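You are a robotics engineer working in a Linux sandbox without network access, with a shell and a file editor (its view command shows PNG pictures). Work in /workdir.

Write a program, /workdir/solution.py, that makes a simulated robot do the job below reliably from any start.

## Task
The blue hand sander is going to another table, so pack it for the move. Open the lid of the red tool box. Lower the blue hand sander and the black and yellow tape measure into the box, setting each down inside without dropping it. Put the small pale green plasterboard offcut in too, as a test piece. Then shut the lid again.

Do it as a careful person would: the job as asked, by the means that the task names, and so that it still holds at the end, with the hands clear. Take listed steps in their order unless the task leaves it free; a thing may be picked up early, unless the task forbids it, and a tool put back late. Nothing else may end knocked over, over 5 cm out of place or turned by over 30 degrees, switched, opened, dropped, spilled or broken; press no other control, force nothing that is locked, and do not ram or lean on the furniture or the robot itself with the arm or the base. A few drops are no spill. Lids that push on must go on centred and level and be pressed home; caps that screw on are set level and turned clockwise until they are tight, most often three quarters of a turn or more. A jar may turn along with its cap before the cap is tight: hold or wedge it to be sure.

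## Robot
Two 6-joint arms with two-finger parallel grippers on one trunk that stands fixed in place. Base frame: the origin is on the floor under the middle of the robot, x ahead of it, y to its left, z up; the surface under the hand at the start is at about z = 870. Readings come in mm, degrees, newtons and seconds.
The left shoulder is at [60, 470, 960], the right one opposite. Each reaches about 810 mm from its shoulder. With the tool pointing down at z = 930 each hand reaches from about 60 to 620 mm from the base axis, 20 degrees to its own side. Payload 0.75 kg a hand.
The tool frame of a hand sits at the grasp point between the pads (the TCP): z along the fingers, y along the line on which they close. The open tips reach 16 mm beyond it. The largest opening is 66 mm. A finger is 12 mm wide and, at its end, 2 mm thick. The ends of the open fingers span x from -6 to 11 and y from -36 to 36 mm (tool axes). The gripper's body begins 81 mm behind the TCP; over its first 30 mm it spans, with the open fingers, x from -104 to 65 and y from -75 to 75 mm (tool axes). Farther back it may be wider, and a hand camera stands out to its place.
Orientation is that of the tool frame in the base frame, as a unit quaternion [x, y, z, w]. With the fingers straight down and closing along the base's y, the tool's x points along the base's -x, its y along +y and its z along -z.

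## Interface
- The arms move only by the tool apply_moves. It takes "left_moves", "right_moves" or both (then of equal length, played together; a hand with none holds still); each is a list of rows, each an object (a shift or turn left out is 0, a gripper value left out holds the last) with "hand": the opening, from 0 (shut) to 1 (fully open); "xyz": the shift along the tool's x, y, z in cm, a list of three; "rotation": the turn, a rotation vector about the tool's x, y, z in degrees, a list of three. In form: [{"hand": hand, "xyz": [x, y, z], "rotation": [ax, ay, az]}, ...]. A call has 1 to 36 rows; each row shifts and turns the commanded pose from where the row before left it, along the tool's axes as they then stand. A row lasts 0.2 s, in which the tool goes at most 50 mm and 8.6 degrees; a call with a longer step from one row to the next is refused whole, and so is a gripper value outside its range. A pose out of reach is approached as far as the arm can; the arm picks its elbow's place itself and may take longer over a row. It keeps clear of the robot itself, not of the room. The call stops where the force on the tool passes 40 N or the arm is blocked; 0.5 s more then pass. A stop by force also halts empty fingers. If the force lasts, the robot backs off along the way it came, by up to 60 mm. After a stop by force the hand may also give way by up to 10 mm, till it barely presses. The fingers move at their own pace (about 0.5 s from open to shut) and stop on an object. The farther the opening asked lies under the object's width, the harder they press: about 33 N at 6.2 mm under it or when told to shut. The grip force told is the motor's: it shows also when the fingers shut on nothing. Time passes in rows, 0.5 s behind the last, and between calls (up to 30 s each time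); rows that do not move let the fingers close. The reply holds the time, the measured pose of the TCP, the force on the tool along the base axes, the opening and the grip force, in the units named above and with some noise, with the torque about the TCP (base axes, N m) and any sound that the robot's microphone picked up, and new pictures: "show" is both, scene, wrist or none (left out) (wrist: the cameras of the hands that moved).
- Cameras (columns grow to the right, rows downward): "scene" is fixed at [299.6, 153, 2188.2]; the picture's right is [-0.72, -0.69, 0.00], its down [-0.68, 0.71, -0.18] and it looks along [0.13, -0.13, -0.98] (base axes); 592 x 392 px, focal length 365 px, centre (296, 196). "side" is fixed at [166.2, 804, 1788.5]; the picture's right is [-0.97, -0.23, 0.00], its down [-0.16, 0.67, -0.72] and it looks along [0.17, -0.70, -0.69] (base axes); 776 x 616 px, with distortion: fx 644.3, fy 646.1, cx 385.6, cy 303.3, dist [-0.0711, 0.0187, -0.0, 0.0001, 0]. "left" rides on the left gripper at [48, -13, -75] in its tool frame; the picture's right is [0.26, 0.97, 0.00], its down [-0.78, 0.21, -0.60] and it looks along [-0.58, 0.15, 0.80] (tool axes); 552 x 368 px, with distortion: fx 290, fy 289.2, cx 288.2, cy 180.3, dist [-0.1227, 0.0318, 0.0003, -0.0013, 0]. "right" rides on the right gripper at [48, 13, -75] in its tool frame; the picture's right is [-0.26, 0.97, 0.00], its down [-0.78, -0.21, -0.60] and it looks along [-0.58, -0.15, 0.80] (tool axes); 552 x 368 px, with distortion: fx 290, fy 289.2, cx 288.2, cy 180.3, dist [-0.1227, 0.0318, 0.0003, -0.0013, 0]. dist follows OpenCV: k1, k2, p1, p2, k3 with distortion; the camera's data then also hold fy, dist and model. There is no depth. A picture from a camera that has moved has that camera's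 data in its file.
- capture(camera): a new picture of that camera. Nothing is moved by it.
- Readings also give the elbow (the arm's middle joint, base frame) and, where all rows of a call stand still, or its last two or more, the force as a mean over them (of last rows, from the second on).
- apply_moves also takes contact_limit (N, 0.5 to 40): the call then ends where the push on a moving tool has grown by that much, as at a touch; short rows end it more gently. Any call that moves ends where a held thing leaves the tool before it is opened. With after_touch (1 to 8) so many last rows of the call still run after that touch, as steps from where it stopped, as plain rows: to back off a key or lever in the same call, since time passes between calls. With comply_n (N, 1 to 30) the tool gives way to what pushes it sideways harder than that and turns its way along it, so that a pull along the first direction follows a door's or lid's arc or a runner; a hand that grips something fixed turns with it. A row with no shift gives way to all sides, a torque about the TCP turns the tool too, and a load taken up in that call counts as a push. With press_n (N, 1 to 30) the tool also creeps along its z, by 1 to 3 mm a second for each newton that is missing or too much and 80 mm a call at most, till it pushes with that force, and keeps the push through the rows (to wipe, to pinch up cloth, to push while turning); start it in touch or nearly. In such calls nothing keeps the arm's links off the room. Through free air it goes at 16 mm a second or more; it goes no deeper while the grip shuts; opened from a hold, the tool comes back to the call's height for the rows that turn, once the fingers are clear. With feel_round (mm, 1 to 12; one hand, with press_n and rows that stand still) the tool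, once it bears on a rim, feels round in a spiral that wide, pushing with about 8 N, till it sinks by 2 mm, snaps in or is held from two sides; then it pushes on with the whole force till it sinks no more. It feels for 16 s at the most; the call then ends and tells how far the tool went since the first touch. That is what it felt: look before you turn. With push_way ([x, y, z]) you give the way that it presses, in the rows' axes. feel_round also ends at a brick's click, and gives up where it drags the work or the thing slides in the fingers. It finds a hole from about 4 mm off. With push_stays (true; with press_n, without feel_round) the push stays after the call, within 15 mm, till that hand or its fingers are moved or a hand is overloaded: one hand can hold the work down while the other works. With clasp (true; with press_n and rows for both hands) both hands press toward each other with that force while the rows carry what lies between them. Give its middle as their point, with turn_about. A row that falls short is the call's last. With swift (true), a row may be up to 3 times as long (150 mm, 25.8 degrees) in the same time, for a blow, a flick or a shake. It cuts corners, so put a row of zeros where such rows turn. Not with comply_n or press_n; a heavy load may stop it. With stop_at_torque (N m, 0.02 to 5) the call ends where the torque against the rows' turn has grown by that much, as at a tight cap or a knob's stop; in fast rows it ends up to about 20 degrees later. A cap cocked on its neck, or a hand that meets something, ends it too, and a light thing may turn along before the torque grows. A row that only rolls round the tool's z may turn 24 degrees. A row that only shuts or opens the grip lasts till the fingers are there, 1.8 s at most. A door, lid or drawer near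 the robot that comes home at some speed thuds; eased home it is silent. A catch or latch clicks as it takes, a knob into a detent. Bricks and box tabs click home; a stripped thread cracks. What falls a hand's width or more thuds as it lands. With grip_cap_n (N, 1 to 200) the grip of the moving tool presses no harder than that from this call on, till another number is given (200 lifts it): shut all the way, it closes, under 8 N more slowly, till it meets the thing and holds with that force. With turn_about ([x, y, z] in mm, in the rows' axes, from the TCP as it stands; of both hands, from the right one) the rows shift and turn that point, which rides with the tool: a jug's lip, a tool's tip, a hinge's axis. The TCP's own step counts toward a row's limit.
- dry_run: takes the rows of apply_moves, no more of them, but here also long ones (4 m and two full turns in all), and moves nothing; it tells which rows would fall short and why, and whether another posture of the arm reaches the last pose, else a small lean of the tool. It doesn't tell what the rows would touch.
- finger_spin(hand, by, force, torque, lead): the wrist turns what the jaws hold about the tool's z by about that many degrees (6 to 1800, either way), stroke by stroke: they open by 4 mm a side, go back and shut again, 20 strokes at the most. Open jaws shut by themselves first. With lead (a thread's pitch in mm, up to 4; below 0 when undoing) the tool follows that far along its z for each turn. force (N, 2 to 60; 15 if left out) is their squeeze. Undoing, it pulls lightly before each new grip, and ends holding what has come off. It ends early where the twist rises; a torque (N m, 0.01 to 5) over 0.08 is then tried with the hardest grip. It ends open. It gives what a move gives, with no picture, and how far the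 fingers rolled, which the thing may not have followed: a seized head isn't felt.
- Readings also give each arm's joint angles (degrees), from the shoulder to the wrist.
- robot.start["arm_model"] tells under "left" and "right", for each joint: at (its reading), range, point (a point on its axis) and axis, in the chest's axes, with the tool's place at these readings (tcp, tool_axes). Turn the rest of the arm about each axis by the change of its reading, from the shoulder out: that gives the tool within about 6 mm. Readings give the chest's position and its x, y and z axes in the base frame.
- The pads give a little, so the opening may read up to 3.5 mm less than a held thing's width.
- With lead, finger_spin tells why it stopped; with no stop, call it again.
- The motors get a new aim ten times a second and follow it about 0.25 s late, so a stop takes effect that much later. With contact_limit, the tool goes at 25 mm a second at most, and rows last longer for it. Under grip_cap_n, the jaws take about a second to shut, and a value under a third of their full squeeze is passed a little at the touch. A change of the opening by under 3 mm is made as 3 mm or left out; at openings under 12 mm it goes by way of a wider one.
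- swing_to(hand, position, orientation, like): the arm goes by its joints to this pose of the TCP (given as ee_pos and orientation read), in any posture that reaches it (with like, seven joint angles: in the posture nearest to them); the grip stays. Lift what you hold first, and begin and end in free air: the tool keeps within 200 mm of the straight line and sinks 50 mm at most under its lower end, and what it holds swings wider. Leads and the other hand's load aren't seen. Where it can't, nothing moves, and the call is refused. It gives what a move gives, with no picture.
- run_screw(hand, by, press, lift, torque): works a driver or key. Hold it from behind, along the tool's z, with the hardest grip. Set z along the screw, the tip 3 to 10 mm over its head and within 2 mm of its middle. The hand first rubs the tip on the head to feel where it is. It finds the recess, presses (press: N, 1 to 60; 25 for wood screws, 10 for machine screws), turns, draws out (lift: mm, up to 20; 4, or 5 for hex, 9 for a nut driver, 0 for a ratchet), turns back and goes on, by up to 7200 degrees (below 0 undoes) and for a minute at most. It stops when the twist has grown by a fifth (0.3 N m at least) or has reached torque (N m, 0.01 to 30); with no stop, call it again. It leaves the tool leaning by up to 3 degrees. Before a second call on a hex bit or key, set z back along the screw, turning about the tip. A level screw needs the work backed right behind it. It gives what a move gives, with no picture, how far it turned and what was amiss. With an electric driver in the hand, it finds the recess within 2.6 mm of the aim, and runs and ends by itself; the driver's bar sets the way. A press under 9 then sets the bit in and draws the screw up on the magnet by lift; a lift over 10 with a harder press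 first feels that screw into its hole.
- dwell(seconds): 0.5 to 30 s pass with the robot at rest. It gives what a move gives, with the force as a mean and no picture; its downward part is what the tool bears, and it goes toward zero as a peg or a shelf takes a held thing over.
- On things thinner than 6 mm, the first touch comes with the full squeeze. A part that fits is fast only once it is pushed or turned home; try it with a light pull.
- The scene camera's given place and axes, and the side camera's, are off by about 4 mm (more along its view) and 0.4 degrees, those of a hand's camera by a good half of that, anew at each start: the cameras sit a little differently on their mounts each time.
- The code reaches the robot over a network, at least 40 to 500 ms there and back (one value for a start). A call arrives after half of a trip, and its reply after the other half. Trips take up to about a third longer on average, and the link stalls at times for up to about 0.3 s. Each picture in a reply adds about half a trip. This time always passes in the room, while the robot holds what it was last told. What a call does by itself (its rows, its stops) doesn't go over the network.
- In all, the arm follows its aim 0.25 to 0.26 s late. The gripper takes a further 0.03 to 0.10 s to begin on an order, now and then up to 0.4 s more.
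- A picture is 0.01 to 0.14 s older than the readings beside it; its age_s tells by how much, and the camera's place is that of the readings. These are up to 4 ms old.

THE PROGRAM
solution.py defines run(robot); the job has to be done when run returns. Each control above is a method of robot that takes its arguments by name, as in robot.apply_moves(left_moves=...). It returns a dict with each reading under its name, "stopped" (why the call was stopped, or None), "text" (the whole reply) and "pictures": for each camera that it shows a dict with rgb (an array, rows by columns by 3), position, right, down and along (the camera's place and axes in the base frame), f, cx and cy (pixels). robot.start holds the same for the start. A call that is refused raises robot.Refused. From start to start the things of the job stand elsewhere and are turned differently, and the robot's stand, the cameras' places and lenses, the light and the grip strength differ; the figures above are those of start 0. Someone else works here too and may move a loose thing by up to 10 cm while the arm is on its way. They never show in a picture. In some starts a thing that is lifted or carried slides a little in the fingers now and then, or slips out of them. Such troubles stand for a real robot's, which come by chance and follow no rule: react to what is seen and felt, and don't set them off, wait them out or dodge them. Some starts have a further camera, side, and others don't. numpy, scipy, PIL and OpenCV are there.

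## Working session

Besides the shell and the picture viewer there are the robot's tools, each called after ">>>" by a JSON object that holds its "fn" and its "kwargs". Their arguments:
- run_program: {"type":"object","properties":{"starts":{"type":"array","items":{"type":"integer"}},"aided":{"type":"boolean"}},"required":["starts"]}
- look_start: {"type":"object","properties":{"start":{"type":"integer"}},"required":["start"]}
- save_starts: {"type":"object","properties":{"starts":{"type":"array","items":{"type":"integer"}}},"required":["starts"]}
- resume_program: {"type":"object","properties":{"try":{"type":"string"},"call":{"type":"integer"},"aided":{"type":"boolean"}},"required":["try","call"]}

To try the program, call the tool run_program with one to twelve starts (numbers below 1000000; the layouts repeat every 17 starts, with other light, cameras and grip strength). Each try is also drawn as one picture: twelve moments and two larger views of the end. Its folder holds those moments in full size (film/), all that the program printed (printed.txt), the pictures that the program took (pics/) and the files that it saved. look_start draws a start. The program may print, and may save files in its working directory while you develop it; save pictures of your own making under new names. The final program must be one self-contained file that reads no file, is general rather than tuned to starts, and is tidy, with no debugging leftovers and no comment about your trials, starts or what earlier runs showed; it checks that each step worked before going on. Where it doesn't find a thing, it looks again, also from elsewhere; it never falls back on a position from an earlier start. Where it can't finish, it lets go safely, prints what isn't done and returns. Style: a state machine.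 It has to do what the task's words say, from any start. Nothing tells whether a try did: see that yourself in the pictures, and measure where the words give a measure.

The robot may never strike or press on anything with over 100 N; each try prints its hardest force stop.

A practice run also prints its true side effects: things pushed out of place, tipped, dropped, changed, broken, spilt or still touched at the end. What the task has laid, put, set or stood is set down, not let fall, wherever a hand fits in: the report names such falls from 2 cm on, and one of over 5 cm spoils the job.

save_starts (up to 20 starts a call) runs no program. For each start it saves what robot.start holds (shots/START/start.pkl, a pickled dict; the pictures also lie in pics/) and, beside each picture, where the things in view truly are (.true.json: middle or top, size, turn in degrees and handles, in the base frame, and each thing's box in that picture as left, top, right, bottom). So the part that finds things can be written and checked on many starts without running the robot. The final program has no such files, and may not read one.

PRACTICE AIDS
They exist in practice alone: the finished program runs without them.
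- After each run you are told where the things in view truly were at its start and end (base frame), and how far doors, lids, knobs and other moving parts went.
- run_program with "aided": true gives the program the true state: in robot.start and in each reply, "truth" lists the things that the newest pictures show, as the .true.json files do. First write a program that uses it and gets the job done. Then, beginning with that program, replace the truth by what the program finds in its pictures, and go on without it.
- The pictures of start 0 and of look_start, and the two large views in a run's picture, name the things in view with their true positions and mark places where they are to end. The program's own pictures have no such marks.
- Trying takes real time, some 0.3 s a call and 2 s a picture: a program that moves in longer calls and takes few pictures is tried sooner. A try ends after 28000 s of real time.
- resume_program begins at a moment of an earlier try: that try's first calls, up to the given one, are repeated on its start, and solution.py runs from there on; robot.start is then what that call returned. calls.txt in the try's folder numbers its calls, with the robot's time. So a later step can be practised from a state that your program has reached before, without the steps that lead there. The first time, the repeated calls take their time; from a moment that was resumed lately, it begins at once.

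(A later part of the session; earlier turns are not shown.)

```bash
cd /workdir; cat src/30_vision.py; cat dev/trace.py dev/build.sh dev/ed.py dev/tr.py dev/drift.py; ls runs
```

```text
# ---------------------------------------------------------------------------- vision

# Each colour measure is higher on the thing than around it, by about the given contrast.
COLOURS = {
    "red": (lambda r, g, b: (r - g - 0.7 * np.maximum(g - b, 0)) / (r + 15), 0.14),
    "dark red": (lambda r, g, b: -np.log(r + 15), 0.10),
    "brick": (lambda r, g, b: (r - g) / (r + 15), 0.07),
    "blue": (lambda r, g, b: (b - r) / (np.maximum(b, r) + 15), 0.25),
    "green": (lambda r, g, b: np.maximum(g - r - np.maximum(b - g, 0), -0.02 * g) / (g + 15), 0.06),
    "not brown": (lambda r, g, b: np.minimum(g - r, 0) / (r + 15), 0.08),
    "yellow": (lambda r, g, b: (g - b - np.maximum(r - 1.35 * g, 0)) / (r + 40), 0.20),
    "black": (lambda r, g, b: -np.log(b + 15), 0.30),
}


class View:
    """One picture with its camera, whose given pose is moved by the correction. doubt tells how
    far off the view may put a thing: along x, y and z, and turned about them."""

    def __init__(self, picture, correction, doubt):
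        self.rgb = cv2.GaussianBlur(np.asarray(picture["rgb"], np.float32), (0, 0), 0.7)
        self.position = position(correction @ shift(picture["position"]))
        self.axes = correction[:3, :3] @ np.column_stack([picture["right"], picture["down"], picture["along"]])
        self.doubt = doubt
        self.focal = np.array([picture["f"], picture.get("fy", picture["f"])], float)
        self.centre = np.array([picture["cx"], picture["cy"]], float)
        self.lens = np.array(picture.get("dist", np.zeros(5)), float)
        self.hidden = np.zeros(self.rgb.shape[:2], np.uint8)
        self.colours = {}

    def colour(self, name):
        if name not in self.colours:
            self.colours[name] = COLOURS[name][0](*cv2.split(self.rgb))
        return self.colours[name]

    def local(self, points):
        return (points - self.position) @ self.axes

    def pixels(self, local):
        x, y = (local[:, :2] / np.maximum(local[:, 2:], 1.0)).T
        k1, k2, p1, p2, k3 = self.lens
        rr = x * x + y * y
        scale = 1 + rr * (k1 + rr * (k2 + rr * k3))
        bent = np.column_stack([x * scale + 2 * p1 * x * y + p2 * (rr + 2 * x * x),
                                y * scale + p1 * (rr + 2 * y * y) + 2 * p2 * x * y])
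        return self.centre + self.focal * bent

    def reach(self, point, distance):
        """How many pixels a distance spans at a point."""
        return min(60, math.ceil(distance * self.focal[0] / length(point - self.position)))

    def on_level(self, pixels, z):
        """Where the rays through these pixels meet the level z."""
        camera = np.array([[self.focal[0], 0, self.centre[0]], [0, self.focal[1], self.centre[1]], [0, 0, 1]])
        flat = cv2.undistortPoints(np.array(pixels, float).reshape(-1, 1, 2), camera, self.lens)[:, 0]
        rays = np.column_stack([flat, np.ones(len(flat))]) @ self.axes.T
        return self.position + rays * ((z - self.position[2]) / np.minimum(rays[:, 2:], -1e-3))

    def shows(self, pixels):
        size = np.array(self.hidden.shape[::-1])
        column, row = np.clip(np.round(pixels), 0, size - 1).astype(int).T
        return np.all((pixels > 1) & (pixels < size - 2), axis=1) & (self.hidden[row, column] == 0)

    def outline(self, points, spacing):
        """Samples on the outline of a convex body, as rows of weights on its points, in two
        slightly offset sets whose difference runs clockwise round the body."""
        local = self.local(points)
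        ahead = np.flatnonzero(local[:, 2] > 10 + 0.25 * np.hypot(local[:, 0], local[:, 1]))
        if len(ahead) < 3:
            return np.zeros((2, 0, len(points)))
        flat = local[ahead, :2] / local[ahead, 2:] * self.focal
        hull = cv2.convexHull(flat.astype(np.float32), returnPoints=False)[:, 0]
        after = np.roll(hull, -1)
        lengths = length(flat[after] - flat[hull]) + 1e-6
        marks = np.arange(spacing / 2, lengths.sum(), spacing)
        edge = np.searchsorted(np.cumsum(lengths), marks)
        share = 1 - (np.cumsum(lengths)[edge] - marks) / lengths[edge]
        first, second = ahead[hull[edge]], ahead[after[edge]]
        share = share * local[first, 2] / (share * local[first, 2] + (1 - share) * local[second, 2])
        weights = np.zeros((2, len(marks), len(points)))
        for layer, t in zip(weights, (share, share + 1e-3)):
            layer[np.arange(len(marks)), first] += 1 - t
            layer[np.arange(len(marks)), second] += t
        return weights

    def hide(self, points, margin):
        samples = self.outline(points, 8)[0]
        if len(samples) > 2:
            polygon = np.round(self.pixels(self.local(samples @ points))).astype(np.int32)
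            cv2.fillPoly(self.hidden, [polygon], 1)
            cv2.polylines(self.hidden, [polygon], True, 1, 2 * margin)

    def edges(self, points, colour, reach, spacing):
        """Seeks, within reach pixels of a body's outline, where the colour drops off outward."""
        here, beside = self.outline(points, spacing)
        pixels = self.pixels(self.local(here @ points))
        along = self.pixels(self.local(beside @ points)) - pixels
        normals = np.column_stack([along[:, 1], -along[:, 0]]) / (np.hypot(*along.T)[:, None] + 1e-12)
        seen = self.shows(pixels)
        here, pixels, normals = here[seen], pixels[seen], normals[seen]
        if not len(here):
            return here, pixels, normals, np.zeros(0)
        width = max(2, reach // 4)
        steps = np.arange(-reach - width, reach + width + 1)
        track = pixels[:, None] + normals[:, None] * steps[:, None]
        profile = cv2.remap(self.colour(colour), track.astype(np.float32), None, cv2.INTER_LINEAR)
        blind = ~self.shows(track.reshape(-1, 2)).reshape(profile.shape)
        kernel = np.r_[np.ones(width), 0, -np.ones(width)][None] / width
        drop = cv2.filter2D(profile, -1, kernel)[:, width:-width] / COLOURS[colour][1]
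        drop[cv2.dilate(blind.astype(np.uint8), np.ones((1, 2 * width + 1)))[:, width:-width] > 0] = 0
        steps = steps[width:-width]
        best = np.argmax(drop * np.exp(-0.7 * (steps / reach) ** 2), axis=1)
        rows = np.arange(len(best))
        for _ in range(2):
            best = np.clip(best, 1, len(steps) - 2)
            best += np.argmax([drop[rows, best + k] for k in (-1, 0, 1)], axis=0) - 1
        best = np.clip(best, 1, len(steps) - 2)
        before, peak, after = (drop[rows, best + k] for k in (-1, 0, 1))
        offset = steps[best] + np.clip((after - before) / (2 * np.maximum(2 * peak - before - after, 1e-6)), -1, 1)
        return here, pixels + normals * offset[:, None], normals, np.clip(peak, 0, 1) ** 2

    def blobs(self, colour, threshold, z):
        """Patches of a colour, each as points on the level z, with its area there."""
        mask = (self.colour(colour) > threshold) & (self.hidden == 0)
        count, labels, stats, _ = cv2.connectedComponentsWithStats(mask.astype(np.uint8))
        for k in range(1, count):
            if stats[k, cv2.CC_STAT_AREA] >= 4:
                points = self.on_level(np.argwhere(labels == k)[:, ::-1], z)
                ray = np.median(points, axis=0) - self.position
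                yield points, len(points) * length(ray) ** 3 / abs(ray[2]) / self.focal.prod()


class Fit:
    """Adjusts the parameters of a model till its outlines lie on the edges in a view.

    model(x) gives a list of (points of a convex body, colour); guess and doubt are the mean and
    the spread of what is known beforehand. quality is the share of the outline that was matched.
    """

    def __init__(self, view, model, guess, doubt, reach, spacing=3.0):
        self.x = guess = np.array(guess, float)
        doubt = np.array(doubt, float)
        self.quality = self.matched = 0.0
        tolerance = max(1.5, spacing / 3)
        reaches = [math.ceil(tolerance + 1)] * 2
        while reaches[0] < reach:
            reaches.insert(0, math.ceil(reaches[0] * 1.5))
        for reach in [reaches[0]] + reaches:
            found = [view.edges(points, colour, reach, spacing) for points, colour in model(self.x)]
            targets, normals, strength = (np.concatenate([f[k] for f in found]) for k in (1, 2, 3))
            if len(targets) < 8:
                self.quality = self.matched = 0.0
                return

            def misses(x):
                points = np.vstack([f[0] @ body for f, (body, _) in zip(found, model(x))])
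                return np.sum((view.pixels(view.local(points)) - targets) * normals, axis=1)

            miss = misses(self.x)
            slopes = np.column_stack([(misses(self.x + 0.01 * e) - miss) / 0.01 for e in np.eye(len(guess))])
            step = np.zeros(len(guess))
            for scale in np.array([1.0, 0.5, 0.3, 0.25]) * reach:
                weights = strength / (1 + ((miss + slopes @ step) / scale) ** 2) ** 2 / (0.4 * reach + 0.6) ** 2
                self.certainty = slopes.T @ (slopes * weights[:, None]) + np.diag(doubt ** -2)
                step = np.linalg.solve(self.certainty, (guess - self.x) / doubt ** 2 - slopes.T @ (weights * miss))
            self.x = self.x + step
            self.matched = float(np.sum(strength / (1 + ((miss + slopes @ step) / tolerance) ** 4)))
            self.quality = self.matched / len(targets)
            self.marks = targets, strength, miss + slopes @ step




# ==== DEV ONLY ====
import pickle, traceback, functools
np.set_printoptions(suppress=True,linewidth=200,precision=1)
_LOG=[]; _STATE={'n':0}; _F=open('trace.txt','w'); _print=print
def print(*a,**k):
    _print(*a,file=_F,flush=True)
    if a and not str(a[0]).startswith((' ','==')): _print(f"[#{_STATE['n']}]",*a)
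class _Robot:
    def __init__(s,r): s._r=r; s.start=r.start; s.Refused=r.Refused
    def __getattr__(s,n):
        f=getattr(s._r,n)
        def g(**k):
            r=f(**k); _STATE['n']+=1; _STATE['t']=r.get('clock',_STATE.get('t',0)); _STATE['last']=r
            _LOG.append((n,k,r)); return r
        return g
def _wrap(cls,name,after):
    f=getattr(cls,name)
    @functools.wraps(f)
    def g(s,*a,**k):
        try: r=f(s,*a,**k)
        except BaseException as e:
            after(s,e,*a,**k); raise
        after(s,r,*a,**k); return r
    setattr(cls,name,g)
def _sent(a,r,rows,**k):
    rep=_STATE['last']; import sys
    fr=sys._getframe(2); names=[]
    while fr and len(names)<3:
        if fr.f_code.co_name not in('g','move','send'): names.append(fr.f_code.co_name)
        fr=fr.f_back
    heard=[l for l in a.report.split('\n') if l.startswith('heard')]
    print(f"   #{_STATE['n']} t{_STATE['t']:.0f} {a.side[0]} {'<'.join(n for n in names[:2] if n!='run')} n{len(rows)} p{position(a.pose()).round()} e{position(a.pose())-position(a.goal)} r{length(rotation(a.goal@inverse(a.pose()))):.1f} lag{a.lag():.1f} g{a.gap} F{np.round(rep[a.side+'_wrist_force']).astype(int)}",*heard)
_wrap(Arm,'send',_sent)
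_wrap(Arm,'calibrate',lambda a,r,T: print('  calibrated',a.side,a.shoulder-SHOULDERS[a.side],a.joint_errors,_STATE.get('q')))
def _p(T): return f"{position(T).round()} {heading(T[:3,0]):.1f}"
_wrap(Job,'find_box',lambda j,r,*v: print(f"  #{_STATE['n']} box",r,j.box and _p(j.box.pose),j.box and round(j.box.angle,1),_STATE.get('q')))
_wrap(Job,'find_thing',lambda j,r,t,v: print('  ',t.name,r,t.pose is not None and _p(t.pose),t.packed))
_wrap(Job,'sight',lambda j,r,a,t: print(f"  #{_STATE['n']} sight",r,_p(t.pose),_STATE.get('q')))
_wrap(Job,'box_as_seen',lambda j,r,a: print(f"  #{_STATE['n']} seen",r if isinstance(r,BaseException) else (_p(r.pose),round(r.angle,1)),_STATE.get('q')))
_VIEWS={}
def _fitted(f,r,view,model,*a):
    import sys
    key=getattr(sys._getframe(2).f_locals.get('self'),'name','box')
    d=_VIEWS.setdefault(id(view),(_STATE['n'],view,{}))[2]
    if key not in d or f.matched>d[key].matched: d[key]=f
    _STATE['q']=f'q{d[key].quality:.2f} m{d[key].matched:.0f} x{d[key].x}'
_wrap(Fit,'__init__',_fitted)
def _dump():
    for n,view,d in _VIEWS.values():
        im=view.rgb.astype(np.uint8); im[view.hidden>0]//=2
        for f in d.values():
            if f.quality>0:
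                for (u,v),s,m in zip(*f.marks): cv2.circle(im,(int(round(u)),int(round(v))),1 if view.doubt==HAND_CAMERA_DOUBT else 0,(0,255,0) if s>.5 and abs(m)<1.3 else (255,0,255),-1)
        cv2.imwrite(f'fit{n:03d}.png',im[:,:,::-1])
def _mv(j,r,t,ib):
    if r is not True: print('  no move for',t.name,ib); return
    T=t.pose@j.grasp
    print('  move',t.name,ib,'tilt',round(float(np.degrees(np.arccos(np.clip(-T[2,2],-1,1))))),'joints',joints_of(j.arm.shoulder,T).round(),'pull' if j.pull is not None else 'spot',j.pull if j.pull is not None else _p((inverse(j.box.pose) if ib else np.eye(4))@j.spot))
_wrap(Job,'choose_move',_mv)
def _announce(name):
    f=getattr(Job,name)
    @functools.wraps(f)
    def g(s):
        print(f"== {name} #{_STATE['n']}"); _LOG.append(('state',name,None))
        if name in _HOOKS: _HOOKS[name](s)
        return f(s)
    setattr(Job,name,g)
_HOOKS={}
for _n in 'survey calibrate decide raise_lid prop_lid swing_open take_open_lid lower_lid ease_shut approach pick carry set_down drag recover finish give_up'.split(): _announce(_n)
def run(robot):
    try: Job(_Robot(robot)).run()
    except SystemExit: print('EXIT')
    except Exception: print(traceback.format_exc())
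    finally: _print(' '.join(k for m,k,_ in _LOG if m=='state' and k not in('decide','survey','approach','carry','prop_lid','swing_open','lower_lid','ease_shut','calibrate')),f"t={_STATE.get('t')}"); _dump(); pickle.dump((robot.start,_LOG),open('log.pkl','wb'))
#!/bin/sh
# build.sh [final | extra files]
cd /workdir
if [ "$1" = final ]; then cat src/*.py > solution.py; else cat src/*.py dev/trace.py "$@" > solution.py; fi
python3 -m py_compile solution.py && rm -rf __pycache__
def sub(p,pairs):
    s=open(p).read()
    for a,b in pairs:
        assert s.count(a)==1,(p,a,s.count(a))
        s=s.replace(a,b)
    open(p,'w').write(s)
def span(p,a,b=None):
    s=open(p).read(); i=s.index(a); return s[i:s.index(b,i)] if b else s[i:]
import pickle,sys,re,numpy as np
# tr.py run [names] : print calls at which true things moved
def moves(d,names=None,thr=2.0):
    start,log=pickle.load(open(d+'/log.pkl','rb'))
    lines={}
    for l in open(d+'/trace.txt'):
        m=re.match(r'   #(\d+) ',l)
        if m: lines[int(m.group(1))]=re.sub(' +',' ',l.strip())
    last={}; n=0; st=''
    for t in start.get('truth',[]): last[t['name']]=t
    for m,k,r in log:
        if m=='state': st=k; continue
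        n+=1
        for t in r.get('truth',[]) or []:
            nm=t['name']
            if nm=='plasterboard offcut' and t['centre'][0]>780: continue
            if names and not any(x==nm or (x in nm and 'box' not in nm) for x in names): continue
            o=last.get(nm)
            if o is None: last[nm]=t; continue
            dd=np.subtract(t['centre'],o['centre']); dy=(t.get('yaw',0)-o.get('yaw',0)+180)%360-180
            if np.linalg.norm(dd)>=thr or abs(dy)>=2:
                yield n,st,nm,dd,dy,t,lines.get(n,m); last[nm]=t
if __name__=='__main__':
    for n,st,nm,dd,dy,t,l in moves(sys.argv[1],sys.argv[2:]): print(n,st,nm[-8:],dd,dy,t['centre'],'tilt',t.get('tilt'),t.get('now',''),'|',l[:120])
import sys,re,numpy as np,collections
from tr import moves
np.set_printoptions(suppress=True,precision=1,linewidth=200)
A=collections.defaultdict(list); tot=[]
for d in sys.argv[1:]:
    P=collections.defaultdict(lambda:np.zeros(3))
    for n,st,nm,dd,dy,t,l in moves(d,["fitter's tool box"],0.5):
        a=np.radians(t['yaw']+90); u=np.array([dd[0]*np.cos(a)+dd[1]*np.sin(a),-dd[0]*np.sin(a)+dd[1]*np.cos(a),dy])
        if np.linalg.norm(u[:2])>40: continue
        w=l.split(); what=w[3].split('<')[0] if len(w)>3 else 'other'
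        P[st+':'+what]+=u
    for k,v in P.items(): A[k].append(v)
    tot.append(sum(P.values()) if P else np.zeros(3))
N=len(tot)
for k,v in sorted(A.items()):
    v=np.vstack(v+[np.zeros(3)]*(N-len(v)))
    if np.abs(v).max()>2.5: print(f'{k:34s} mean',v.mean(0),'sd',v.std(0),'max',np.abs(v).max(0))
tot=np.array(tot); print('total',tot.mean(0),tot.std(0),np.hypot(*tot[:,:2].T).round())
002_start4
003_start4
004_start4
005_start2
005_start4
005_start7
006_start3
007_start0
008_start0
009_start0
010_start0
011_start1
011_start2
011_start3
011_start4
011_start5
011_start6
011_start7
011_start8
012_start1
012_start10
012_start11
012_start12
012_start13
012_start14
012_start15
012_start16
012_start9
```

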